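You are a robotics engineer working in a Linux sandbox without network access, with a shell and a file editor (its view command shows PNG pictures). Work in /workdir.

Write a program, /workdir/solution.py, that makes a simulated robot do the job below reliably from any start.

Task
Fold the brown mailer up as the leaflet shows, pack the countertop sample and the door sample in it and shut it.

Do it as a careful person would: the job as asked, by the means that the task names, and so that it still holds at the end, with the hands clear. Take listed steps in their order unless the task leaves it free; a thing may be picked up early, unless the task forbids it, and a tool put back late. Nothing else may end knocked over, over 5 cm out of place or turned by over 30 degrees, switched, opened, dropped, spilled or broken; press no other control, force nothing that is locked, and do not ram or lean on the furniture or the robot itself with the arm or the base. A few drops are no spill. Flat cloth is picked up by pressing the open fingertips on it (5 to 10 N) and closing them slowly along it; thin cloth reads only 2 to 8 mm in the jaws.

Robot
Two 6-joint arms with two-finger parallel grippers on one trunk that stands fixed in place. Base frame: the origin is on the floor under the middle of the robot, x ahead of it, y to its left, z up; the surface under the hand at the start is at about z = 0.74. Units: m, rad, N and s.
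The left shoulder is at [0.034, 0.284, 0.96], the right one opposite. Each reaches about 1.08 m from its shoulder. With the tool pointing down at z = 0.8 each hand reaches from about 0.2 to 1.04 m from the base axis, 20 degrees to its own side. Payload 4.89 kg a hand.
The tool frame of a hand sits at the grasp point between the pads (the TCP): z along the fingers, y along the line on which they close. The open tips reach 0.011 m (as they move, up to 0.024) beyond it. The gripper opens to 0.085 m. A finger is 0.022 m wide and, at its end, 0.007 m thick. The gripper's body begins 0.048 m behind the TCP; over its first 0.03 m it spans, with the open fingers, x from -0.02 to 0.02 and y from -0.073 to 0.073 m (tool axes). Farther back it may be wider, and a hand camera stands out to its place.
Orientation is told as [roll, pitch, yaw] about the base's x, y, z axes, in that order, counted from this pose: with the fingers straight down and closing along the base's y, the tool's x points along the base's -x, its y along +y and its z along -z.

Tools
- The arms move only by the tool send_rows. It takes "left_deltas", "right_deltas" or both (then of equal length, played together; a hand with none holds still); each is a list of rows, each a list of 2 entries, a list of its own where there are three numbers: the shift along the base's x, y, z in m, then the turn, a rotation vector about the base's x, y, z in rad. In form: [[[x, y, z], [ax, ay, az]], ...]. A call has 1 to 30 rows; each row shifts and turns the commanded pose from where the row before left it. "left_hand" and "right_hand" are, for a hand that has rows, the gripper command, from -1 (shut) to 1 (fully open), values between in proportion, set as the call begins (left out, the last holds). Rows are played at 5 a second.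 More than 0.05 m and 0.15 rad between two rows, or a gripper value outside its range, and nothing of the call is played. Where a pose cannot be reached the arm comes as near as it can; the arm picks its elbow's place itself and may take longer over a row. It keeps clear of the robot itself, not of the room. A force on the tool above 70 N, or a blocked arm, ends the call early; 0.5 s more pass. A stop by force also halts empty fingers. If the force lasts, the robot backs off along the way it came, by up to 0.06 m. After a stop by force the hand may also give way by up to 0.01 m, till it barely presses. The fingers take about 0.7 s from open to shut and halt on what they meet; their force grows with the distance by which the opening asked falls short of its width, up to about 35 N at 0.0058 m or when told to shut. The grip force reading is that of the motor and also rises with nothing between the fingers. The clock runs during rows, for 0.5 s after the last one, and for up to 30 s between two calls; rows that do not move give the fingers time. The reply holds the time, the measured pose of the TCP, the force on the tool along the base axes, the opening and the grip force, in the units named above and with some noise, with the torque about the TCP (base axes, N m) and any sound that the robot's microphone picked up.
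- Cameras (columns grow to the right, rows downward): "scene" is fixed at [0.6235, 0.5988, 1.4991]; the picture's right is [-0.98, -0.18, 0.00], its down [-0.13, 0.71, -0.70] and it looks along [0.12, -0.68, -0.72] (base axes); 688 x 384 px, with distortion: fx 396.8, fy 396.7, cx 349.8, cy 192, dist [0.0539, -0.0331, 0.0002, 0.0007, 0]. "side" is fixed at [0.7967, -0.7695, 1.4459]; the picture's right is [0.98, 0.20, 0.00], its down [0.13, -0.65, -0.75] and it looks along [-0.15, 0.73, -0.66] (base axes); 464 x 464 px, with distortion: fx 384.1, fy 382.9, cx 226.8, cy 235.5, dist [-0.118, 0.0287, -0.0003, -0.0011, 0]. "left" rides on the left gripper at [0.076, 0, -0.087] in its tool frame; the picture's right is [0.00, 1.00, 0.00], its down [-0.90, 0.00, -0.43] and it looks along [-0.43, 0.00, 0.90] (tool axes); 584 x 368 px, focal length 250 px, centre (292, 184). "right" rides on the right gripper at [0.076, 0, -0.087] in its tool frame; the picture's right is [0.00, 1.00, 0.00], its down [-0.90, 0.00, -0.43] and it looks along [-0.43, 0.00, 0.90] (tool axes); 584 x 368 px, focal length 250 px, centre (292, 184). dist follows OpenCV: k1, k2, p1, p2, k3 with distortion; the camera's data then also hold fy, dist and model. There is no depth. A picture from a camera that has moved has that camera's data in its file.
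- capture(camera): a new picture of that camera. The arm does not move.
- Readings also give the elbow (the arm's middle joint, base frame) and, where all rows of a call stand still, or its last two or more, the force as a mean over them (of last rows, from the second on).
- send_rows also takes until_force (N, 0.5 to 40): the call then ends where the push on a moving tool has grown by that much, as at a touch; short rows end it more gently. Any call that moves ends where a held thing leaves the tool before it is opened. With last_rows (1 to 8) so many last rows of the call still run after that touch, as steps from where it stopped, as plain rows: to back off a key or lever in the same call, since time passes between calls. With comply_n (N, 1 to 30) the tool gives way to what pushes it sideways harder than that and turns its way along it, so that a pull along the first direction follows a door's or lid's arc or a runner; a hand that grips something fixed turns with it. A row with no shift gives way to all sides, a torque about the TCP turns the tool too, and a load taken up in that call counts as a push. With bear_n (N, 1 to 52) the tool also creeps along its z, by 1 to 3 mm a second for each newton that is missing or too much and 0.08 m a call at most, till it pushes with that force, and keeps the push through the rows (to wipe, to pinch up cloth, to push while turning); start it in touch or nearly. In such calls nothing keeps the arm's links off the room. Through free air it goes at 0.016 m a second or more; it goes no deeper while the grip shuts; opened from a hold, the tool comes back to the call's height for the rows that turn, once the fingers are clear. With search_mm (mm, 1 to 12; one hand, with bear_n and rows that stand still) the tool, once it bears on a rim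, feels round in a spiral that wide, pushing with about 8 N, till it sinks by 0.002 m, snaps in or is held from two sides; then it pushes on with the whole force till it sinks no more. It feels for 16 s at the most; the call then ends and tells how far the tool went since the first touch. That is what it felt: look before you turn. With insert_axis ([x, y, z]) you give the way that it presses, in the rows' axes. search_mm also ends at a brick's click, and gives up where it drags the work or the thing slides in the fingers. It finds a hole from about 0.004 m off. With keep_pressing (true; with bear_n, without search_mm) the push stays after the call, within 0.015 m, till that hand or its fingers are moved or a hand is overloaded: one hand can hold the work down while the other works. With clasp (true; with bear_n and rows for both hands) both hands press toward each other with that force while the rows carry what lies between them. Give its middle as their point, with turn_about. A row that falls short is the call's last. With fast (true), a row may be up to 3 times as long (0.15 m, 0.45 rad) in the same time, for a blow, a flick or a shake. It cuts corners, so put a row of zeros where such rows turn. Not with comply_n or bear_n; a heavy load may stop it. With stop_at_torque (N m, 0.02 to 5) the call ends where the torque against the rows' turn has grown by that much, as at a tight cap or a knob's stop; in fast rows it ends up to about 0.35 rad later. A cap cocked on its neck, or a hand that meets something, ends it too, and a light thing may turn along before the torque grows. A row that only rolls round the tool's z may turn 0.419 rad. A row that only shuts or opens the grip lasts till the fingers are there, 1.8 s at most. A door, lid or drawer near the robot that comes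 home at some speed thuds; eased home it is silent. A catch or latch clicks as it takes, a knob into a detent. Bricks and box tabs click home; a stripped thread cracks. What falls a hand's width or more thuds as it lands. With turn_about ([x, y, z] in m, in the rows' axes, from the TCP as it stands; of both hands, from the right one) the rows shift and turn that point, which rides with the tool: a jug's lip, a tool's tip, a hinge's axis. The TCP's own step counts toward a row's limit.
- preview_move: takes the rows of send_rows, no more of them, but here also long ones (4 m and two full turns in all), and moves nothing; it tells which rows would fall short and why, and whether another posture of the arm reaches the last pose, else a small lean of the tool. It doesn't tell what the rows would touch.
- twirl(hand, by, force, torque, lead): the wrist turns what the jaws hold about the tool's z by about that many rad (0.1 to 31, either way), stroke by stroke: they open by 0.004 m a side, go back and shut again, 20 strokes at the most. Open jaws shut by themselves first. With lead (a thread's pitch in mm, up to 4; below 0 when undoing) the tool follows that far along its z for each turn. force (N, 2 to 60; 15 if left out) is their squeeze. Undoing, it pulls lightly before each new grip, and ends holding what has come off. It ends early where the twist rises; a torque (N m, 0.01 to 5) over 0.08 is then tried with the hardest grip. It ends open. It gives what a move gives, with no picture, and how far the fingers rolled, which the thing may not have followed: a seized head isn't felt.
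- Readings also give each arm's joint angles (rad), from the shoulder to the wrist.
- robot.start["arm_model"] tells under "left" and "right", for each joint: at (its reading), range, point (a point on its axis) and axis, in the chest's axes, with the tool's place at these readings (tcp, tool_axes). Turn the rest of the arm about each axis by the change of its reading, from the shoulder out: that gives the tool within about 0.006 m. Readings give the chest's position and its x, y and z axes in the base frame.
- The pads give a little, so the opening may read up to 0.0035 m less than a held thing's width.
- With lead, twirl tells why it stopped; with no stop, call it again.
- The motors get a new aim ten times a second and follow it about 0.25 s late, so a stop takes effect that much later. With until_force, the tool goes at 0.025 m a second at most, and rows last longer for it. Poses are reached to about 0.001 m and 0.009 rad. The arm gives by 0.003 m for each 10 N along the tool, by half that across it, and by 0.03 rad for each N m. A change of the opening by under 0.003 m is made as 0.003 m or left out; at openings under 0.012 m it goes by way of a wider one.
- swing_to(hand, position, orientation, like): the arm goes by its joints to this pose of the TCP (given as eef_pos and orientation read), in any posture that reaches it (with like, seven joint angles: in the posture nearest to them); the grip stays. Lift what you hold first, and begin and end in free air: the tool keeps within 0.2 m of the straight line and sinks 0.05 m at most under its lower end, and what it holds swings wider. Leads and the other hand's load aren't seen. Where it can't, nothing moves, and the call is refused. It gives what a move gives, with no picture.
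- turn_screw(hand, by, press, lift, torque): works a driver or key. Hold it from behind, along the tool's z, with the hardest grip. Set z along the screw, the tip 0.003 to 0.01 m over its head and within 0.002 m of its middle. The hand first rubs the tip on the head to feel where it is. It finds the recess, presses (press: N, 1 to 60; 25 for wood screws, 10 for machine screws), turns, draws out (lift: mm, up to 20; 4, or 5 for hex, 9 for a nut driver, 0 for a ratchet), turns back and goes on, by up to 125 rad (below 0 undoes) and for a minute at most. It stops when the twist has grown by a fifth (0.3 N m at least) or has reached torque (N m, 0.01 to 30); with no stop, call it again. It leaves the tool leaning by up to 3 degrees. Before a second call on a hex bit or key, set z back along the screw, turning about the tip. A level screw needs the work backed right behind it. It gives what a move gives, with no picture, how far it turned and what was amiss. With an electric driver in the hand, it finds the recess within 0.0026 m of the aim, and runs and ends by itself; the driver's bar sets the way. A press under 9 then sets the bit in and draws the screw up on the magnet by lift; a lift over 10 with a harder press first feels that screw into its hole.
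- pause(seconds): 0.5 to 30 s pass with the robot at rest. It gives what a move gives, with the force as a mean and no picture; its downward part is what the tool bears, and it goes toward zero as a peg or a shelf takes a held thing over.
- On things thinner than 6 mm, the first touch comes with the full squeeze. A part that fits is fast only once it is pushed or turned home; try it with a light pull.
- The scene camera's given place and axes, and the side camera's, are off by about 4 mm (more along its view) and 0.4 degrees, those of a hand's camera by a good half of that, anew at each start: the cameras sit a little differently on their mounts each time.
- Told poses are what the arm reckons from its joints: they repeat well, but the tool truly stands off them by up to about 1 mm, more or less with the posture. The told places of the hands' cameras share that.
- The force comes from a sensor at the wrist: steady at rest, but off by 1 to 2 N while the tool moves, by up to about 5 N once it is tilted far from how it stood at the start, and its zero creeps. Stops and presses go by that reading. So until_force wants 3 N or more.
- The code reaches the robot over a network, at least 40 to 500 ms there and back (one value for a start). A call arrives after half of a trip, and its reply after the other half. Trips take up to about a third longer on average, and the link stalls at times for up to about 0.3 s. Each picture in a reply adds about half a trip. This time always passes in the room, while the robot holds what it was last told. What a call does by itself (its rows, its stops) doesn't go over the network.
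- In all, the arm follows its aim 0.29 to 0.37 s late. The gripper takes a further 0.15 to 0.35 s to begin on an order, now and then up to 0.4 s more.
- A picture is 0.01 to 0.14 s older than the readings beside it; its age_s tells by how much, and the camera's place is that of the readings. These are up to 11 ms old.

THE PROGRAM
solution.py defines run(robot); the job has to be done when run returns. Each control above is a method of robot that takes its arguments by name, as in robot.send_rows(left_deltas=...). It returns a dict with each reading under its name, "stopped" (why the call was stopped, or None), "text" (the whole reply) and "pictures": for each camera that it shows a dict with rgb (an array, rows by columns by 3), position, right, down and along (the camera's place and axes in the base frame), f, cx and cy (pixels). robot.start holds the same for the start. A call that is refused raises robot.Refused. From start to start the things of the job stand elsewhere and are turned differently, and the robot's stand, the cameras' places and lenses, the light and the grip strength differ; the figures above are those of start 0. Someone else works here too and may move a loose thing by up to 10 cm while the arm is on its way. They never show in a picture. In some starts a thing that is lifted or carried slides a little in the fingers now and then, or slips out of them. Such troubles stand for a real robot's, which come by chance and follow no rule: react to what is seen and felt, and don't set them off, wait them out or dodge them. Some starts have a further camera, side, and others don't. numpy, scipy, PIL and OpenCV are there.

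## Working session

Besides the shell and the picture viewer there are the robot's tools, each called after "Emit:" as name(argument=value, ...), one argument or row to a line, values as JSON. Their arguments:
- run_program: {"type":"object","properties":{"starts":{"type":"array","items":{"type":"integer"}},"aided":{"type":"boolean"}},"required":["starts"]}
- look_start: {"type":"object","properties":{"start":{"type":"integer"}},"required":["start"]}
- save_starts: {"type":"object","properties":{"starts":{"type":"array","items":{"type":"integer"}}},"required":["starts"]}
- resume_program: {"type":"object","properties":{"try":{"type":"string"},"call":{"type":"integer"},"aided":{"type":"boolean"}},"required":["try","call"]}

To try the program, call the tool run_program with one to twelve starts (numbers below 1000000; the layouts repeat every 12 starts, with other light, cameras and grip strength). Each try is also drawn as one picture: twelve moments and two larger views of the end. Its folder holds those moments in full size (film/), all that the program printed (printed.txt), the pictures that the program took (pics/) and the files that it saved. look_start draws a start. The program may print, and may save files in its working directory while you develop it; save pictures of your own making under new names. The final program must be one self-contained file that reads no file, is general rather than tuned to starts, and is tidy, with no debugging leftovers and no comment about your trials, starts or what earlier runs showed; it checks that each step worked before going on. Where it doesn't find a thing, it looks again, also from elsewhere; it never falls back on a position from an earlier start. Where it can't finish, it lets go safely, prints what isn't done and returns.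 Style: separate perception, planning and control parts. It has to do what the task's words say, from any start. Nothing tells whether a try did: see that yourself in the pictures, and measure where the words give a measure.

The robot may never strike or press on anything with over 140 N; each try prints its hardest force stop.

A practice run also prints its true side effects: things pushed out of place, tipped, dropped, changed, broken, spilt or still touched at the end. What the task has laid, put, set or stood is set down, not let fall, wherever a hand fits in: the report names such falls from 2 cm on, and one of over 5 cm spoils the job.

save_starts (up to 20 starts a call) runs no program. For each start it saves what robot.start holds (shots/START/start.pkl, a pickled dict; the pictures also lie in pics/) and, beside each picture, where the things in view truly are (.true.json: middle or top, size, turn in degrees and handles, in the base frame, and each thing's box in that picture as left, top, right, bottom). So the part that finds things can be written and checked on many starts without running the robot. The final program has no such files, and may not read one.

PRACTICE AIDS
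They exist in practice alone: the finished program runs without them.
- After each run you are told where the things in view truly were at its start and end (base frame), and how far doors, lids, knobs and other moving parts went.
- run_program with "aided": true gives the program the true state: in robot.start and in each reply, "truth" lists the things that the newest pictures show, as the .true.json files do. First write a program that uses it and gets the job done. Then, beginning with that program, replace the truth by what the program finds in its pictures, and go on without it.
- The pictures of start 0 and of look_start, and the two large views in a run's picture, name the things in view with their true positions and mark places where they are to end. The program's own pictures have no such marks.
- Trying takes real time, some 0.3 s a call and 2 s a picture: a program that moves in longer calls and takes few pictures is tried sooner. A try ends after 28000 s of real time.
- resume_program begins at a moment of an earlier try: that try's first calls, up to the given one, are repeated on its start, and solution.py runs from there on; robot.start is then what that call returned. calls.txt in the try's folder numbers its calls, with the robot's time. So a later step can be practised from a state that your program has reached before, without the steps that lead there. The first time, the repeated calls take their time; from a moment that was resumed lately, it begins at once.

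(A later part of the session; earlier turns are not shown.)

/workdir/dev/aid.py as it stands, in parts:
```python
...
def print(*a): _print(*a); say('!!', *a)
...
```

Emit:
run_program(
  starts=[1221,1228,1229,1231],
)

```text
start 1221: the program ran to its end; ended at 666 s after 360 calls; force stops 0; side effects: none; picture: runs/052_start1221/film.png
truly, at the start (base frame, m): brown mailer middle [0.673, 0.078, 0.741], turned -111.0 degrees; countertop sample middle [0.686, -0.335, 0.749], turned -99.0 degrees; brown mailer inside top [0.677, 0.077, 0.743], turned -111.0 degrees; door sample middle [0.839, -0.309, 0.749], turned 146.0 degrees; brown mailer right inner wall middle [0.602, -0.111, 0.741], turned to 0.0 degrees (shut 90.0, open 0.0); brown mailer right wall top middle [0.614, -0.078, 0.741], turned to 0.0 degrees (shut 90.0, open 0.0); brown mailer right back ear middle [0.717, -0.069, 0.741], turned to 0.0 degrees (shut 90.0, open 0.0); brown mailer left front ear middle [0.63, 0.225, 0.741], turned to -0.0 degrees (shut 90.0, open 0.0); brown mailer right outer wall middle [0.627, -0.044, 0.741], turned to 0.0 degrees (shut 90.0, open 0.0); brown mailer front wall middle [0.586, 0.111, 0.741], turned to 0.0 degrees (shut 90.0, open 0.0); filter bowl middle [0.69, -0.6, 0.846], turned -90.0 degrees; brown mailer right lid wing middle [0.809, -0.092, 0.741], turned to 0.0 degrees (shut 90.0, open 0.0); white insert cup middle [0.595, 0.41, 0.773], turned -92.0 degrees; brown mailer left outer wall middle [0.72, 0.201, 0.741], turned to 0.0 degrees (shut 90.0, open 0.0); brown mailer right front ear middle [0.543, -0.004, 0.741], turned to -0.0 degrees (shut 90.0, open 0.0); brown mailer left wall top middle [0.732, 0.234, 0.741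], turned to 0.0 degrees (shut 90.0, open 0.0)
truly, at the end (base frame, m): brown mailer middle [0.653, -0.017, 0.741], turned -89.0 degrees; countertop sample middle [0.652, 0.038, 0.752], turned 1.0 degrees; brown mailer inside top [0.657, -0.017, 0.743], turned -89.0 degrees; door sample middle [0.651, -0.039, 0.752], turned -180.0 degrees; brown mailer left wall top middle [0.652, 0.078, 0.806], turned to 91.4 degrees (shut 90.0, open 0.0); brown mailer right wall top middle [0.654, -0.112, 0.806], turned to 92.9 degrees (shut 90.0, open 0.0); brown mailer left front ear middle [0.617, 0.078, 0.773], turned to 89.5 degrees (shut 90.0, open 0.0); brown mailer right front ear middle [0.62, -0.112, 0.773], turned to 89.5 degrees (shut 90.0, open 0.0); brown mailer left lid wing middle [0.652, 0.071, 0.78], turned to 89.1 degrees (shut 90.0, open 0.0); brown mailer right lid wing middle [0.654, -0.104, 0.78], turned to 89.0 degrees (shut 90.0, open 0.0); brown mailer left outer wall middle [0.652, 0.082, 0.774], turned to 89.6 degrees (shut 90.0, open 0.0); brown mailer left inner wall middle [0.652, 0.075, 0.774], turned to 88.0 degrees (shut 90.0, open 0.0); brown mailer right outer wall middle [0.654, -0.115, 0.774], turned to 89.6 degrees (shut 90.0, open 0.0); brown mailer right inner wall middle [0.654, -0.108, 0.774], turned to 86.5 degrees (shut 90.0, open 0.0); brown mailer lid middle [0.653, -0.017, 0.804], turned to 91.1 degrees (shut 90.0, open 0.0); brown mailer left back ear middle [0.685, 0.079, 0.772], turned to 89.6 degrees (shut 90.0, open 0.0)
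truly, parts that move: brown mailer right inner wall turns from 90 (shut) to 0 (open) degrees: 0 at the start, 0 to 109.5 on the way, 86.5 at the end; brown mailer right wall top turns from 90 (shut) to 0 (open) degrees: 0 at the start, -0.7 to 99.7 on the way, 92.9 at the end; brown mailer right back ear turns from 90 (shut) to 0 (open) degrees: 0 at the start, -66.5 to 167.6 on the way, 89.6 at the end; brown mailer left front ear turns from 90 (shut) to 0 (open) degrees: -0 at the start, -37.6 to 172 on the way, 89.5 at the end; brown mailer right outer wall turns from 90 (shut) to 0 (open) degrees: 0 at the start, 0 to 90.4 on the way, 89.6 at the end; brown mailer front wall turns from 90 (shut) to 0 (open) degrees: 0 at the start, -1.6 to 152.2 on the way, 89.2 at the end; brown mailer right lid wing turns from 90 (shut) to 0 (open) degrees: 0 at the start, -1.2 to 92.2 on the way, 89 at the end; brown mailer left outer wall turns from 90 (shut) to 0 (open) degrees: 0 at the start, -0.1 to 90.4 on the way, 89.6 at the end
pack the door sample: the fingers missed the sample
The mailer is folded, packed and shut.

start 1228: the program ran to its end; ended at 608 s after 354 calls; force stops 0; side effects: none; picture: runs/052_start1228/film.png
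truly, at the start (base frame, m): brown mailer middle [0.658, 0.078, 0.741], turned -69.0 degrees; countertop sample middle [0.627, -0.24, 0.749], turned 39.0 degrees; brown mailer inside top [0.661, 0.08, 0.743], turned -69.0 degrees; door sample middle [0.844, -0.152, 0.749], turned -127.0 degrees; filter bowl middle [0.69, -0.5, 0.846], turned -90.0 degrees; brown mailer left inner wall middle [0.586, 0.267, 0.741], turned to 0.0 degrees (shut 90.0, open 0.0); brown mailer left wall top middle [0.599, 0.234, 0.741], turned to 0.0 degrees (shut 90.0, open 0.0); brown mailer left back ear middle [0.701, 0.226, 0.741], turned to 0.0 degrees (shut 90.0, open 0.0); brown mailer left outer wall middle [0.611, 0.201, 0.741], turned to 0.0 degrees (shut 90.0, open 0.0); brown mailer left lid wing middle [0.794, 0.248, 0.741], turned to 0.0 degrees (shut 90.0, open 0.0); teal insert cup middle [0.682, 0.51, 0.773], turned -84.0 degrees; white insert cup middle [0.595, 0.51, 0.773], turned -92.0 degrees; brown mailer left front ear middle [0.528, 0.16, 0.741], turned to -0.0 degrees (shut 90.0, open 0.0); brown mailer back wall middle [0.746, 0.112, 0.741], turned to -0.0 degrees (shut 90.0, open 0.0); teal insert cup middle [0.769, 0.51, 0.773], turned -96.0 degrees; brown mailer lid middle [0.832, 0.144, 0.741], turned to -0.0 degrees (shut 90.0, open 0.0)
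truly, at the end (base frame, m): brown mailer middle [0.652, 0.054, 0.741], turned -90.0 degrees; countertop sample middle [0.649, 0.109, 0.752], turned 1.0 degrees; brown mailer inside top [0.656, 0.054, 0.743], turned -90.0 degrees; door sample middle [0.651, 0.032, 0.752], turned -180.0 degrees; brown mailer right wall top middle [0.653, -0.042, 0.806], turned to 92.2 degrees (shut 90.0, open 0.0); brown mailer left wall top middle [0.651, 0.149, 0.806], turned to 92.9 degrees (shut 90.0, open 0.0); brown mailer right front ear middle [0.618, -0.042, 0.773], turned to 89.5 degrees (shut 90.0, open 0.0); brown mailer left front ear middle [0.617, 0.148, 0.773], turned to 89.5 degrees (shut 90.0, open 0.0); brown mailer right lid wing middle [0.653, -0.034, 0.78], turned to 89.1 degrees (shut 90.0, open 0.0); brown mailer left lid wing middle [0.652, 0.141, 0.78], turned to 89.1 degrees (shut 90.0, open 0.0); brown mailer right outer wall middle [0.653, -0.045, 0.774], turned to 89.6 degrees (shut 90.0, open 0.0); brown mailer left outer wall middle [0.651, 0.152, 0.774], turned to 89.6 degrees (shut 90.0, open 0.0); brown mailer right inner wall middle [0.653, -0.038, 0.774], turned to 87.1 degrees (shut 90.0, open 0.0); brown mailer left inner wall middle [0.651, 0.145, 0.774], turned to 86.4 degrees (shut 90.0, open 0.0); brown mailer lid middle [0.652, 0.054, 0.804], turned to 91.1 degrees (shut 90.0, open 0.0); brown mailer right back ear middle [0.686, -0.041, 0.772], turned to 89.6 degrees (shut 90.0, open 0.0)
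truly, parts that move: brown mailer left inner wall turns from 90 (shut) to 0 (open) degrees: 0 at the start, 0 to 109.3 on the way, 86.4 at the end; brown mailer left wall top turns from 90 (shut) to 0 (open) degrees: 0 at the start, -1 to 98.8 on the way, 92.9 at the end; brown mailer left back ear turns from 90 (shut) to 0 (open) degrees: 0 at the start, -58.3 to 165.9 on the way, 89.6 at the end; brown mailer left outer wall turns from 90 (shut) to 0 (open) degrees: 0 at the start, -0.1 to 90.4 on the way, 89.6 at the end; brown mailer left lid wing turns from 90 (shut) to 0 (open) degrees: 0 at the start, 0 to 93 on the way, 89.1 at the end; brown mailer left front ear turns from 90 (shut) to 0 (open) degrees: -0 at the start, -36.5 to 172 on the way, 89.5 at the end; brown mailer back wall turns from 90 (shut) to 0 (open) degrees: -0 at the start, -1.2 to 158 on the way, 91.2 at the end; brown mailer lid turns from 90 (shut) to 0 (open) degrees: -0 at the start, -1 to 91.1 on the way, 91.1 at the end
The mailer is folded, packed and shut.

start 1229: the program ran to its end; ended at 742 s after 352 calls; force stops 0; side effects: none; picture: runs/052_start1229/film.png
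truly, at the start (base frame, m): brown mailer middle [0.743, 0.166, 0.741], turned -92.0 degrees; countertop sample middle [0.886, -0.089, 0.749], turned 101.0 degrees; brown mailer inside top [0.747, 0.166, 0.743], turned -92.0 degrees; door sample middle [0.8, -0.234, 0.749], turned -53.0 degrees; brown mailer right inner wall middle [0.735, -0.036, 0.741], turned to 0.0 degrees (shut 90.0, open 0.0); brown mailer left front ear middle [0.656, 0.292, 0.741], turned to -0.0 degrees (shut 90.0, open 0.0); brown mailer front wall middle [0.65, 0.17, 0.741], turned to 0.0 degrees (shut 90.0, open 0.0); brown mailer right front ear middle [0.646, 0.047, 0.741], turned to -0.0 degrees (shut 90.0, open 0.0); brown mailer right wall top middle [0.737, -0.001, 0.741], turned to 0.0 degrees (shut 90.0, open 0.0); brown mailer right outer wall middle [0.738, 0.035, 0.741], turned to 0.0 degrees (shut 90.0, open 0.0); filter bowl middle [0.74, -0.5, 0.846], turned -90.0 degrees; brown mailer left outer wall middle [0.748, 0.297, 0.741], turned to 0.0 degrees (shut 90.0, open 0.0); brown mailer left wall top middle [0.75, 0.333, 0.741], turned to 0.0 degrees (shut 90.0, open 0.0); brown mailer left inner wall middle [0.751, 0.368, 0.741], turned to 0.0 degrees (shut 90.0, open 0.0); white insert cup middle [0.645, 0.51, 0.773], turned -92.0 degrees; brown mailer right back ear middle [0.831, 0.04, 0.741], turned to 0.0 degrees (shut 90.0, open 0.0)
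truly, at the end (base frame, m): brown mailer middle [0.665, 0.066, 0.741], turned -90.0 degrees; countertop sample middle [0.664, 0.121, 0.752], turned -180.0 degrees; door sample middle [0.664, 0.044, 0.752], turned 0.0 degrees; brown mailer right wall top middle [0.664, -0.029, 0.806], turned to 92.6 degrees (shut 90.0, open 0.0); brown mailer left wall top middle [0.665, 0.161, 0.806], turned to 92.7 degrees (shut 90.0, open 0.0); brown mailer right front ear middle [0.63, -0.029, 0.773], turned to 89.5 degrees (shut 90.0, open 0.0); brown mailer left front ear middle [0.631, 0.161, 0.773], turned to 89.5 degrees (shut 90.0, open 0.0); brown mailer right lid wing middle [0.665, -0.021, 0.78], turned to 88.9 degrees (shut 90.0, open 0.0); brown mailer left lid wing middle [0.665, 0.154, 0.78], turned to 89.1 degrees (shut 90.0, open 0.0); brown mailer right outer wall middle [0.664, -0.032, 0.774], turned to 89.6 degrees (shut 90.0, open 0.0); brown mailer left outer wall middle [0.665, 0.165, 0.774], turned to 89.6 degrees (shut 90.0, open 0.0); brown mailer right inner wall middle [0.664, -0.025, 0.774], turned to 86.9 degrees (shut 90.0, open 0.0); brown mailer left inner wall middle [0.665, 0.157, 0.774], turned to 86.7 degrees (shut 90.0, open 0.0); brown mailer lid middle [0.665, 0.066, 0.804], turned to 91.0 degrees (shut 90.0, open 0.0); brown mailer right back ear middle [0.698, -0.029, 0.772], turned to 89.6 degrees (shut 90.0, open 0.0); brown mailer left back ear middle [0.698, 0.161, 0.772], turned to 89.6 degrees (shut 90.0, open 0.0)
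truly, parts that move: brown mailer right inner wall turns from 90 (shut) to 0 (open) degrees: 0 at the start, 0 to 109.2 on the way, 86.9 at the end; brown mailer left front ear turns from 90 (shut) to 0 (open) degrees: -0 at the start, -39.7 to 172 on the way, 89.5 at the end; brown mailer front wall turns from 90 (shut) to 0 (open) degrees: 0 at the start, -1.6 to 152.6 on the way, 89.2 at the end; brown mailer right front ear turns from 90 (shut) to 0 (open) degrees: -0 at the start, -39.7 to 167.3 on the way, 89.5 at the end; brown mailer right wall top turns from 90 (shut) to 0 (open) degrees: 0 at the start, -0.7 to 99.5 on the way, 92.6 at the end; brown mailer right outer wall turns from 90 (shut) to 0 (open) degrees: 0 at the start, 0 to 90.4 on the way, 89.6 at the end; brown mailer left outer wall turns from 90 (shut) to 0 (open) degrees: 0 at the start, -0.1 to 90.4 on the way, 89.6 at the end; brown mailer left wall top turns from 90 (shut) to 0 (open) degrees: 0 at the start, -0.8 to 99.3 on the way, 92.7 at the end
The mailer is folded, packed and shut.

start 1231: the program ran to its end; ended at 594 s after 355 calls; force stops 0; side effects: none; picture: runs/052_start1231/film.png
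truly, at the start (base frame, m): brown mailer middle [0.682, 0.281, 0.741], turned -87.0 degrees; countertop sample middle [0.628, -0.155, 0.749], turned 6.0 degrees; brown mailer inside top [0.686, 0.281, 0.743], turned -87.0 degrees; door sample middle [0.849, 0.009, 0.749], turned 90.0 degrees; brown mailer left front ear middle [0.583, 0.398, 0.741], turned to -0.0 degrees (shut 90.0, open 0.0); brown mailer left wall top middle [0.674, 0.447, 0.741], turned to 0.0 degrees (shut 90.0, open 0.0); brown mailer left inner wall middle [0.672, 0.483, 0.741], turned to 0.0 degrees (shut 90.0, open 0.0); brown mailer left outer wall middle [0.675, 0.412, 0.741], turned to 0.0 degrees (shut 90.0, open 0.0); white insert cup middle [0.595, 0.61, 0.773], turned -92.0 degrees; teal insert cup middle [0.682, 0.61, 0.773], turned -84.0 degrees; brown mailer left back ear middle [0.768, 0.408, 0.741], turned to 0.0 degrees (shut 90.0, open 0.0); brown mailer front wall middle [0.589, 0.276, 0.741], turned to 0.0 degrees (shut 90.0, open 0.0); teal insert cup middle [0.769, 0.61, 0.773], turned -96.0 degrees; walnut rest bar middle [0.725, 0.69, 0.757], turned 0.0 degrees; brown mailer back wall middle [0.776, 0.286, 0.741], turned to -0.0 degrees (shut 90.0, open 0.0); brown mailer right inner wall middle [0.693, 0.079, 0.741], turned to 0.0 degrees (shut 90.0, open 0.0)
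truly, at the end (base frame, m): brown mailer middle [0.654, 0.147, 0.741], turned -90.0 degrees; countertop sample middle [0.651, 0.201, 0.752], turned 1.0 degrees; door sample middle [0.652, 0.124, 0.752], turned 0.0 degrees; brown mailer right wall top middle [0.654, 0.052, 0.806], turned to 92.6 degrees (shut 90.0, open 0.0); brown mailer left wall top middle [0.654, 0.243, 0.806], turned to 92.0 degrees (shut 90.0, open 0.0); brown mailer right front ear middle [0.619, 0.052, 0.773], turned to 89.5 degrees (shut 90.0, open 0.0); brown mailer left front ear middle [0.619, 0.243, 0.773], turned to 89.5 degrees (shut 90.0, open 0.0); brown mailer right lid wing middle [0.654, 0.06, 0.78], turned to 89.1 degrees (shut 90.0, open 0.0); brown mailer left lid wing middle [0.654, 0.235, 0.78], turned to 89.1 degrees (shut 90.0, open 0.0); brown mailer right outer wall middle [0.654, 0.049, 0.774], turned to 89.6 degrees (shut 90.0, open 0.0); brown mailer left outer wall middle [0.654, 0.246, 0.774], turned to 89.6 degrees (shut 90.0, open 0.0); brown mailer right inner wall middle [0.654, 0.056, 0.774], turned to 86.8 degrees (shut 90.0, open 0.0); brown mailer left inner wall middle [0.654, 0.239, 0.774], turned to 87.4 degrees (shut 90.0, open 0.0); brown mailer lid middle [0.654, 0.147, 0.804], turned to 91.0 degrees (shut 90.0, open 0.0); brown mailer right back ear middle [0.687, 0.052, 0.772], turned to 89.6 degrees (shut 90.0, open 0.0); brown mailer left back ear middle [0.687, 0.242, 0.772], turned to 89.6 degrees (shut 90.0, open 0.0)
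truly, parts that move: brown mailer left front ear turns from 90 (shut) to 0 (open) degrees: -0 at the start, -36.3 to 172 on the way, 89.5 at the end; brown mailer left wall top turns from 90 (shut) to 0 (open) degrees: 0 at the start, -0.8 to 98.9 on the way, 92 at the end; brown mailer left inner wall turns from 90 (shut) to 0 (open) degrees: 0 at the start, 0 to 109.3 on the way, 87.4 at the end; brown mailer left outer wall turns from 90 (shut) to 0 (open) degrees: 0 at the start, -0.1 to 90.4 on the way, 89.6 at the end; brown mailer left back ear turns from 90 (shut) to 0 (open) degrees: 0 at the start, -57.9 to 167.4 on the way, 89.6 at the end; brown mailer front wall turns from 90 (shut) to 0 (open) degrees: 0 at the start, -1.5 to 151.8 on the way, 89.2 at the end; brown mailer back wall turns from 90 (shut) to 0 (open) degrees: -0 at the start, -1 to 157.7 on the way, 91.2 at the end; brown mailer right inner wall turns from 90 (shut) to 0 (open) degrees: 0 at the start, 0 to 106.4 on the way, 86.8 at the end
The mailer is folded, packed and shut.
```

```bash
cd /workdir; cmp solution.py runs/052_start1231/solution.py && echo same; ls runs | tail -5; python3 -c "print([n%12 for n in (1236,1238,1239,1246,1242,1244,1249,1247)])"
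```

```text
same
051_start1223
052_start1221
052_start1228
052_start1229
052_start1231
[0, 2, 3, 10, 6, 8, 1, 11]
```

Emit:
run_program(
  starts=[1236,1238,1239,1246],
)

```text
start 1236: the program ran to its end; ended at 685 s after 356 calls; force stops 0; side effects: none; picture: runs/053_start1236/film.png
truly, at the start (base frame, m): brown mailer middle [0.664, 0.028, 0.741], turned -64.0 degrees; countertop sample middle [0.654, -0.338, 0.749], turned -58.0 degrees; brown mailer inside top [0.668, 0.03, 0.743], turned -64.0 degrees; door sample middle [0.865, -0.178, 0.749], turned -117.0 degrees; brown mailer left front ear middle [0.527, 0.097, 0.741], turned to -0.0 degrees (shut 90.0, open 0.0); brown mailer left wall top middle [0.591, 0.178, 0.741], turned to 0.0 degrees (shut 90.0, open 0.0); brown mailer left outer wall middle [0.607, 0.145, 0.741], turned to 0.0 degrees (shut 90.0, open 0.0); brown mailer left inner wall middle [0.575, 0.209, 0.741], turned to 0.0 degrees (shut 90.0, open 0.0); brown mailer right inner wall middle [0.753, -0.154, 0.741], turned to 0.0 degrees (shut 90.0, open 0.0); filter bowl middle [0.69, -0.6, 0.846], turned -90.0 degrees; brown mailer right front ear middle [0.635, -0.123, 0.741], turned to -0.0 degrees (shut 90.0, open 0.0); brown mailer right wall top middle [0.738, -0.122, 0.741], turned to 0.0 degrees (shut 90.0, open 0.0); brown mailer left back ear middle [0.694, 0.179, 0.741], turned to 0.0 degrees (shut 90.0, open 0.0); brown mailer front wall middle [0.58, -0.013, 0.741], turned to 0.0 degrees (shut 90.0, open 0.0); brown mailer right outer wall middle [0.722, -0.09, 0.741], turned to 0.0 degrees (shut 90.0, open 0.0); brown mailer back wall middle [0.749, 0.069, 0.741], turned to -0.0 degrees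 (shut 90.0, open 0.0)
truly, at the end (base frame, m): brown mailer middle [0.653, -0.019, 0.741], turned -89.0 degrees; countertop sample middle [0.651, 0.036, 0.752], turned 2.0 degrees; brown mailer inside top [0.657, -0.019, 0.743], turned -89.0 degrees; door sample middle [0.651, -0.042, 0.752], turned -179.0 degrees; brown mailer left wall top middle [0.651, 0.076, 0.806], turned to 92.3 degrees (shut 90.0, open 0.0); brown mailer right wall top middle [0.655, -0.114, 0.806], turned to 92.9 degrees (shut 90.0, open 0.0); brown mailer right front ear middle [0.621, -0.115, 0.773], turned to 89.5 degrees (shut 90.0, open 0.0); brown mailer left front ear middle [0.617, 0.075, 0.773], turned to 89.5 degrees (shut 90.0, open 0.0); brown mailer left lid wing middle [0.652, 0.068, 0.78], turned to 89.1 degrees (shut 90.0, open 0.0); brown mailer right lid wing middle [0.655, -0.106, 0.78], turned to 89.1 degrees (shut 90.0, open 0.0); brown mailer left outer wall middle [0.651, 0.079, 0.774], turned to 89.6 degrees (shut 90.0, open 0.0); brown mailer right outer wall middle [0.655, -0.118, 0.774], turned to 89.6 degrees (shut 90.0, open 0.0); brown mailer left inner wall middle [0.651, 0.072, 0.774], turned to 87.0 degrees (shut 90.0, open 0.0); brown mailer right inner wall middle [0.655, -0.11, 0.774], turned to 86.5 degrees (shut 90.0, open 0.0); brown mailer lid middle [0.653, -0.019, 0.804], turned to 91.1 degrees (shut 90.0, open 0.0); brown mailer left back ear middle [0.685, 0.077, 0.772], turned to 89.6 degrees (shut 90.0, open 0.0)
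truly, parts that move: brown mailer left front ear turns from 90 (shut) to 0 (open) degrees: -0 at the start, -38.7 to 172 on the way, 89.5 at the end; brown mailer left wall top turns from 90 (shut) to 0 (open) degrees: 0 at the start, -1 to 99.6 on the way, 92.3 at the end; brown mailer left outer wall turns from 90 (shut) to 0 (open) degrees: 0 at the start, -0.1 to 90.4 on the way, 89.6 at the end; brown mailer left inner wall turns from 90 (shut) to 0 (open) degrees: 0 at the start, 0 to 109.1 on the way, 87 at the end; brown mailer right inner wall turns from 90 (shut) to 0 (open) degrees: 0 at the start, 0 to 109.3 on the way, 86.5 at the end; brown mailer right front ear turns from 90 (shut) to 0 (open) degrees: -0 at the start, -38.7 to 168.2 on the way, 89.5 at the end; brown mailer right wall top turns from 90 (shut) to 0 (open) degrees: 0 at the start, -0.8 to 99.7 on the way, 92.9 at the end; brown mailer left back ear turns from 90 (shut) to 0 (open) degrees: 0 at the start, -64 to 166.5 on the way, 89.6 at the end
The mailer is folded, packed and shut.

start 1238: the program ran to its end; ended at 757 s after 389 calls; force stops 0; side effects: none; picture: runs/053_start1238/film.png
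truly, at the start (base frame, m): brown mailer middle [0.663, 0.123, 0.741], turned -80.0 degrees; countertop sample middle [0.578, -0.113, 0.749], turned -73.0 degrees; brown mailer inside top [0.667, 0.124, 0.743], turned -80.0 degrees; door sample middle [0.655, -0.234, 0.749], turned -27.0 degrees; brown mailer left inner wall middle [0.629, 0.323, 0.741], turned to 0.0 degrees (shut 90.0, open 0.0); brown mailer left wall top middle [0.635, 0.288, 0.741], turned to 0.0 degrees (shut 90.0, open 0.0); brown mailer left outer wall middle [0.641, 0.253, 0.741], turned to 0.0 degrees (shut 90.0, open 0.0); brown mailer left front ear middle [0.551, 0.228, 0.741], turned to -0.0 degrees (shut 90.0, open 0.0); white insert cup middle [0.595, 0.51, 0.773], turned -92.0 degrees; brown mailer left back ear middle [0.734, 0.26, 0.741], turned to 0.0 degrees (shut 90.0, open 0.0); teal insert cup middle [0.682, 0.51, 0.773], turned -84.0 degrees; brown mailer right inner wall middle [0.698, -0.076, 0.741], turned to 0.0 degrees (shut 90.0, open 0.0); filter bowl middle [0.69, -0.5, 0.846], turned -90.0 degrees; brown mailer right front ear middle [0.593, -0.013, 0.741], turned to -0.0 degrees (shut 90.0, open 0.0); brown mailer right wall top middle [0.692, -0.041, 0.741], turned to 0.0 degrees (shut 90.0, open 0.0); teal insert cup middle [0.769, 0.51, 0.773], turned -96.0 degrees
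truly, at the end (base frame, m): brown mailer middle [0.652, 0.044, 0.741], turned -90.0 degrees; countertop sample middle [0.651, 0.098, 0.752], turned -179.0 degrees; brown mailer inside top [0.656, 0.044, 0.743], turned -90.0 degrees; door sample middle [0.65, 0.021, 0.752], turned 0.0 degrees; brown mailer right wall top middle [0.652, -0.052, 0.806], turned to 92.1 degrees (shut 90.0, open 0.0); brown mailer left wall top middle [0.651, 0.139, 0.806], turned to 92.5 degrees (shut 90.0, open 0.0); brown mailer right front ear middle [0.617, -0.052, 0.773], turned to 89.5 degrees (shut 90.0, open 0.0); brown mailer left front ear middle [0.617, 0.139, 0.773], turned to 89.5 degrees (shut 90.0, open 0.0); brown mailer right lid wing middle [0.652, -0.044, 0.78], turned to 89.0 degrees (shut 90.0, open 0.0); brown mailer left lid wing middle [0.652, 0.131, 0.78], turned to 89.0 degrees (shut 90.0, open 0.0); brown mailer right outer wall middle [0.652, -0.055, 0.774], turned to 89.6 degrees (shut 90.0, open 0.0); brown mailer left outer wall middle [0.651, 0.142, 0.774], turned to 89.6 degrees (shut 90.0, open 0.0); brown mailer right inner wall middle [0.652, -0.048, 0.774], turned to 87.3 degrees (shut 90.0, open 0.0); brown mailer left inner wall middle [0.651, 0.135, 0.774], turned to 86.9 degrees (shut 90.0, open 0.0); brown mailer lid middle [0.652, 0.044, 0.804], turned to 91.0 degrees (shut 90.0, open 0.0); brown mailer right back ear middle [0.685, -0.051, 0.772], turned to 89.6 degrees (shut 90.0, open 0.0)
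truly, parts that move: brown mailer left inner wall turns from 90 (shut) to 0 (open) degrees: 0 at the start, 0 to 109.3 on the way, 86.9 at the end; brown mailer left wall top turns from 90 (shut) to 0 (open) degrees: 0 at the start, -0.9 to 99.5 on the way, 92.5 at the end; brown mailer left outer wall turns from 90 (shut) to 0 (open) degrees: 0 at the start, -0.1 to 90.4 on the way, 89.6 at the end; brown mailer left front ear turns from 90 (shut) to 0 (open) degrees: -0 at the start, -36.9 to 172 on the way, 89.5 at the end; brown mailer left back ear turns from 90 (shut) to 0 (open) degrees: 0 at the start, -70.6 to 169.3 on the way, 89.6 at the end; brown mailer right inner wall turns from 90 (shut) to 0 (open) degrees: 0 at the start, 0 to 108.1 on the way, 87.3 at the end; brown mailer right front ear turns from 90 (shut) to 0 (open) degrees: -0 at the start, -36.9 to 166.4 on the way, 89.5 at the end; brown mailer right wall top turns from 90 (shut) to 0 (open) degrees: 0 at the start, -0.8 to 99.7 on the way, 92.1 at the end
lay the blank out: the fingers missed the sample
The mailer is folded, packed and shut.

start 1239: the program ran to its end; ended at 683 s after 357 calls; force stops 0; side effects: none; picture: runs/053_start1239/film.png
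truly, at the start (base frame, m): brown mailer middle [0.728, 0.086, 0.741], turned -40.0 degrees; countertop sample middle [0.751, -0.197, 0.749], turned -36.0 degrees; brown mailer inside top [0.731, 0.089, 0.743], turned -40.0 degrees; door sample middle [0.71, -0.304, 0.749], turned 4.0 degrees; brown mailer left outer wall middle [0.628, 0.171, 0.741], turned to 0.0 degrees (shut 90.0, open 0.0); brown mailer left wall top middle [0.601, 0.194, 0.741], turned to 0.0 degrees (shut 90.0, open 0.0); brown mailer left back ear middle [0.694, 0.236, 0.741], turned to 0.0 degrees (shut 90.0, open 0.0); brown mailer left inner wall middle [0.574, 0.216, 0.741], turned to 0.0 degrees (shut 90.0, open 0.0); brown mailer left front ear middle [0.575, 0.094, 0.741], turned to -0.0 degrees (shut 90.0, open 0.0); brown mailer back wall middle [0.789, 0.158, 0.741], turned to -0.0 degrees (shut 90.0, open 0.0); brown mailer right front ear middle [0.762, -0.064, 0.741], turned to -0.0 degrees (shut 90.0, open 0.0); brown mailer left lid wing middle [0.764, 0.301, 0.741], turned to 0.0 degrees (shut 90.0, open 0.0); brown mailer front wall middle [0.668, 0.014, 0.741], turned to 0.0 degrees (shut 90.0, open 0.0); filter bowl middle [0.69, -0.6, 0.846], turned -90.0 degrees; teal insert cup middle [0.682, 0.41, 0.773], turned -84.0 degrees; white insert cup middle [0.595, 0.41, 0.773], turned -92.0 degrees
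truly, at the end (base frame, m): brown mailer middle [0.654, -0.017, 0.741], turned -89.0 degrees; countertop sample middle [0.653, 0.036, 0.752], turned 1.0 degrees; brown mailer inside top [0.658, -0.017, 0.743], turned -89.0 degrees; door sample middle [0.652, -0.041, 0.752], turned 1.0 degrees; brown mailer right wall top middle [0.655, -0.112, 0.806], turned to 93.1 degrees (shut 90.0, open 0.0); brown mailer left wall top middle [0.653, 0.078, 0.806], turned to 92.9 degrees (shut 90.0, open 0.0); brown mailer right front ear middle [0.621, -0.112, 0.773], turned to 89.5 degrees (shut 90.0, open 0.0); brown mailer left front ear middle [0.618, 0.078, 0.773], turned to 89.5 degrees (shut 90.0, open 0.0); brown mailer right lid wing middle [0.656, -0.104, 0.78], turned to 89.1 degrees (shut 90.0, open 0.0); brown mailer left lid wing middle [0.653, 0.071, 0.78], turned to 89.1 degrees (shut 90.0, open 0.0); brown mailer right outer wall middle [0.655, -0.115, 0.774], turned to 89.6 degrees (shut 90.0, open 0.0); brown mailer left outer wall middle [0.653, 0.082, 0.774], turned to 89.6 degrees (shut 90.0, open 0.0); brown mailer right inner wall middle [0.655, -0.108, 0.774], turned to 86.3 degrees (shut 90.0, open 0.0); brown mailer left inner wall middle [0.653, 0.075, 0.774], turned to 86.4 degrees (shut 90.0, open 0.0); brown mailer lid middle [0.654, -0.017, 0.804], turned to 91.1 degrees (shut 90.0, open 0.0); brown mailer right back ear middle [0.689, -0.111, 0.772], turned to 89.6 degrees (shut 90.0, open 0.0)
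truly, parts that move: brown mailer left outer wall turns from 90 (shut) to 0 (open) degrees: 0 at the start, -0.1 to 90.4 on the way, 89.6 at the end; brown mailer left wall top turns from 90 (shut) to 0 (open) degrees: 0 at the start, -0.9 to 99.6 on the way, 92.9 at the end; brown mailer left back ear turns from 90 (shut) to 0 (open) degrees: 0 at the start, -67.3 to 168.4 on the way, 89.6 at the end; brown mailer left inner wall turns from 90 (shut) to 0 (open) degrees: 0 at the start, 0 to 108.2 on the way, 86.4 at the end; brown mailer left front ear turns from 90 (shut) to 0 (open) degrees: -0 at the start, -48.7 to 172 on the way, 89.5 at the end; brown mailer back wall turns from 90 (shut) to 0 (open) degrees: -0 at the start, -0.7 to 160.6 on the way, 91.1 at the end; brown mailer right front ear turns from 90 (shut) to 0 (open) degrees: -0 at the start, -48.7 to 167 on the way, 89.5 at the end; brown mailer left lid wing turns from 90 (shut) to 0 (open) degrees: 0 at the start, 0 to 92.3 on the way, 89.1 at the end
The mailer is folded, packed and shut.

start 1246: the program ran to its end; ended at 741 s after 369 calls; force stops 0; side effects: none; picture: runs/053_start1246/film.png
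truly, at the start (base frame, m): brown mailer middle [0.663, 0.065, 0.741], turned -56.0 degrees; countertop sample middle [0.678, -0.221, 0.749], turned 168.0 degrees; brown mailer inside top [0.666, 0.068, 0.743], turned -56.0 degrees; door sample middle [0.572, -0.242, 0.749], turned 102.0 degrees; brown mailer left back ear middle [0.672, 0.219, 0.741], turned to 0.0 degrees (shut 90.0, open 0.0); brown mailer left inner wall middle [0.551, 0.233, 0.741], turned to 0.0 degrees (shut 90.0, open 0.0); brown mailer left wall top middle [0.57, 0.204, 0.741], turned to 0.0 degrees (shut 90.0, open 0.0); filter bowl middle [0.69, -0.55, 0.846], turned -90.0 degrees; brown mailer left outer wall middle [0.59, 0.174, 0.741], turned to 0.0 degrees (shut 90.0, open 0.0); brown mailer left lid wing middle [0.757, 0.262, 0.741], turned to 0.0 degrees (shut 90.0, open 0.0); white insert cup middle [0.595, 0.46, 0.773], turned -92.0 degrees; teal insert cup middle [0.682, 0.46, 0.773], turned -84.0 degrees; teal insert cup middle [0.769, 0.46, 0.773], turned -96.0 degrees; brown mailer back wall middle [0.741, 0.118, 0.741], turned to -0.0 degrees (shut 90.0, open 0.0); brown mailer left front ear middle [0.518, 0.116, 0.741], turned to -0.0 degrees (shut 90.0, open 0.0); brown mailer lid middle [0.818, 0.169, 0.741], turned to -0.0 degrees (shut 90.0, open 0.0)
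truly, at the end (base frame, m): brown mailer middle [0.653, 0.026, 0.741], turned -89.0 degrees; countertop sample middle [0.652, 0.078, 0.752], turned -179.0 degrees; brown mailer inside top [0.657, 0.026, 0.743], turned -89.0 degrees; door sample middle [0.652, 0.001, 0.752], turned 1.0 degrees; brown mailer right wall top middle [0.654, -0.069, 0.806], turned to 92.0 degrees (shut 90.0, open 0.0); brown mailer left wall top middle [0.652, 0.121, 0.806], turned to 92.4 degrees (shut 90.0, open 0.0); brown mailer right front ear middle [0.62, -0.07, 0.773], turned to 89.5 degrees (shut 90.0, open 0.0); brown mailer left front ear middle [0.618, 0.121, 0.773], turned to 89.5 degrees (shut 90.0, open 0.0); brown mailer right lid wing middle [0.654, -0.062, 0.78], turned to 89.0 degrees (shut 90.0, open 0.0); brown mailer left lid wing middle [0.653, 0.113, 0.78], turned to 89.0 degrees (shut 90.0, open 0.0); brown mailer right outer wall middle [0.654, -0.073, 0.774], turned to 89.6 degrees (shut 90.0, open 0.0); brown mailer left outer wall middle [0.652, 0.124, 0.774], turned to 89.6 degrees (shut 90.0, open 0.0); brown mailer right inner wall middle [0.654, -0.066, 0.774], turned to 87.4 degrees (shut 90.0, open 0.0); brown mailer left inner wall middle [0.652, 0.117, 0.774], turned to 86.9 degrees (shut 90.0, open 0.0); brown mailer lid middle [0.653, 0.026, 0.804], turned to 91.1 degrees (shut 90.0, open 0.0); brown mailer right back ear middle [0.687, -0.069, 0.772], turned to 89.6 degrees (shut 90.0, open 0.0)
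truly, parts that move: brown mailer left back ear turns from 90 (shut) to 0 (open) degrees: 0 at the start, -72 to 167.9 on the way, 89.6 at the end; brown mailer left inner wall turns from 90 (shut) to 0 (open) degrees: 0 at the start, 0 to 108.5 on the way, 86.9 at the end; brown mailer left wall top turns from 90 (shut) to 0 (open) degrees: 0 at the start, -0.9 to 99.5 on the way, 92.4 at the end; brown mailer left outer wall turns from 90 (shut) to 0 (open) degrees: 0 at the start, -0.1 to 90.4 on the way, 89.6 at the end; brown mailer left lid wing turns from 90 (shut) to 0 (open) degrees: 0 at the start, -0.5 to 91.5 on the way, 89 at the end; brown mailer back wall turns from 90 (shut) to 0 (open) degrees: -0 at the start, -0.8 to 161.5 on the way, 91.1 at the end; brown mailer left front ear turns from 90 (shut) to 0 (open) degrees: -0 at the start, -40.8 to 172 on the way, 89.5 at the end; brown mailer lid turns from 90 (shut) to 0 (open) degrees: -0 at the start, -0.4 to 91.1 on the way, 91.1 at the end
The mailer is folded, packed and shut.
```

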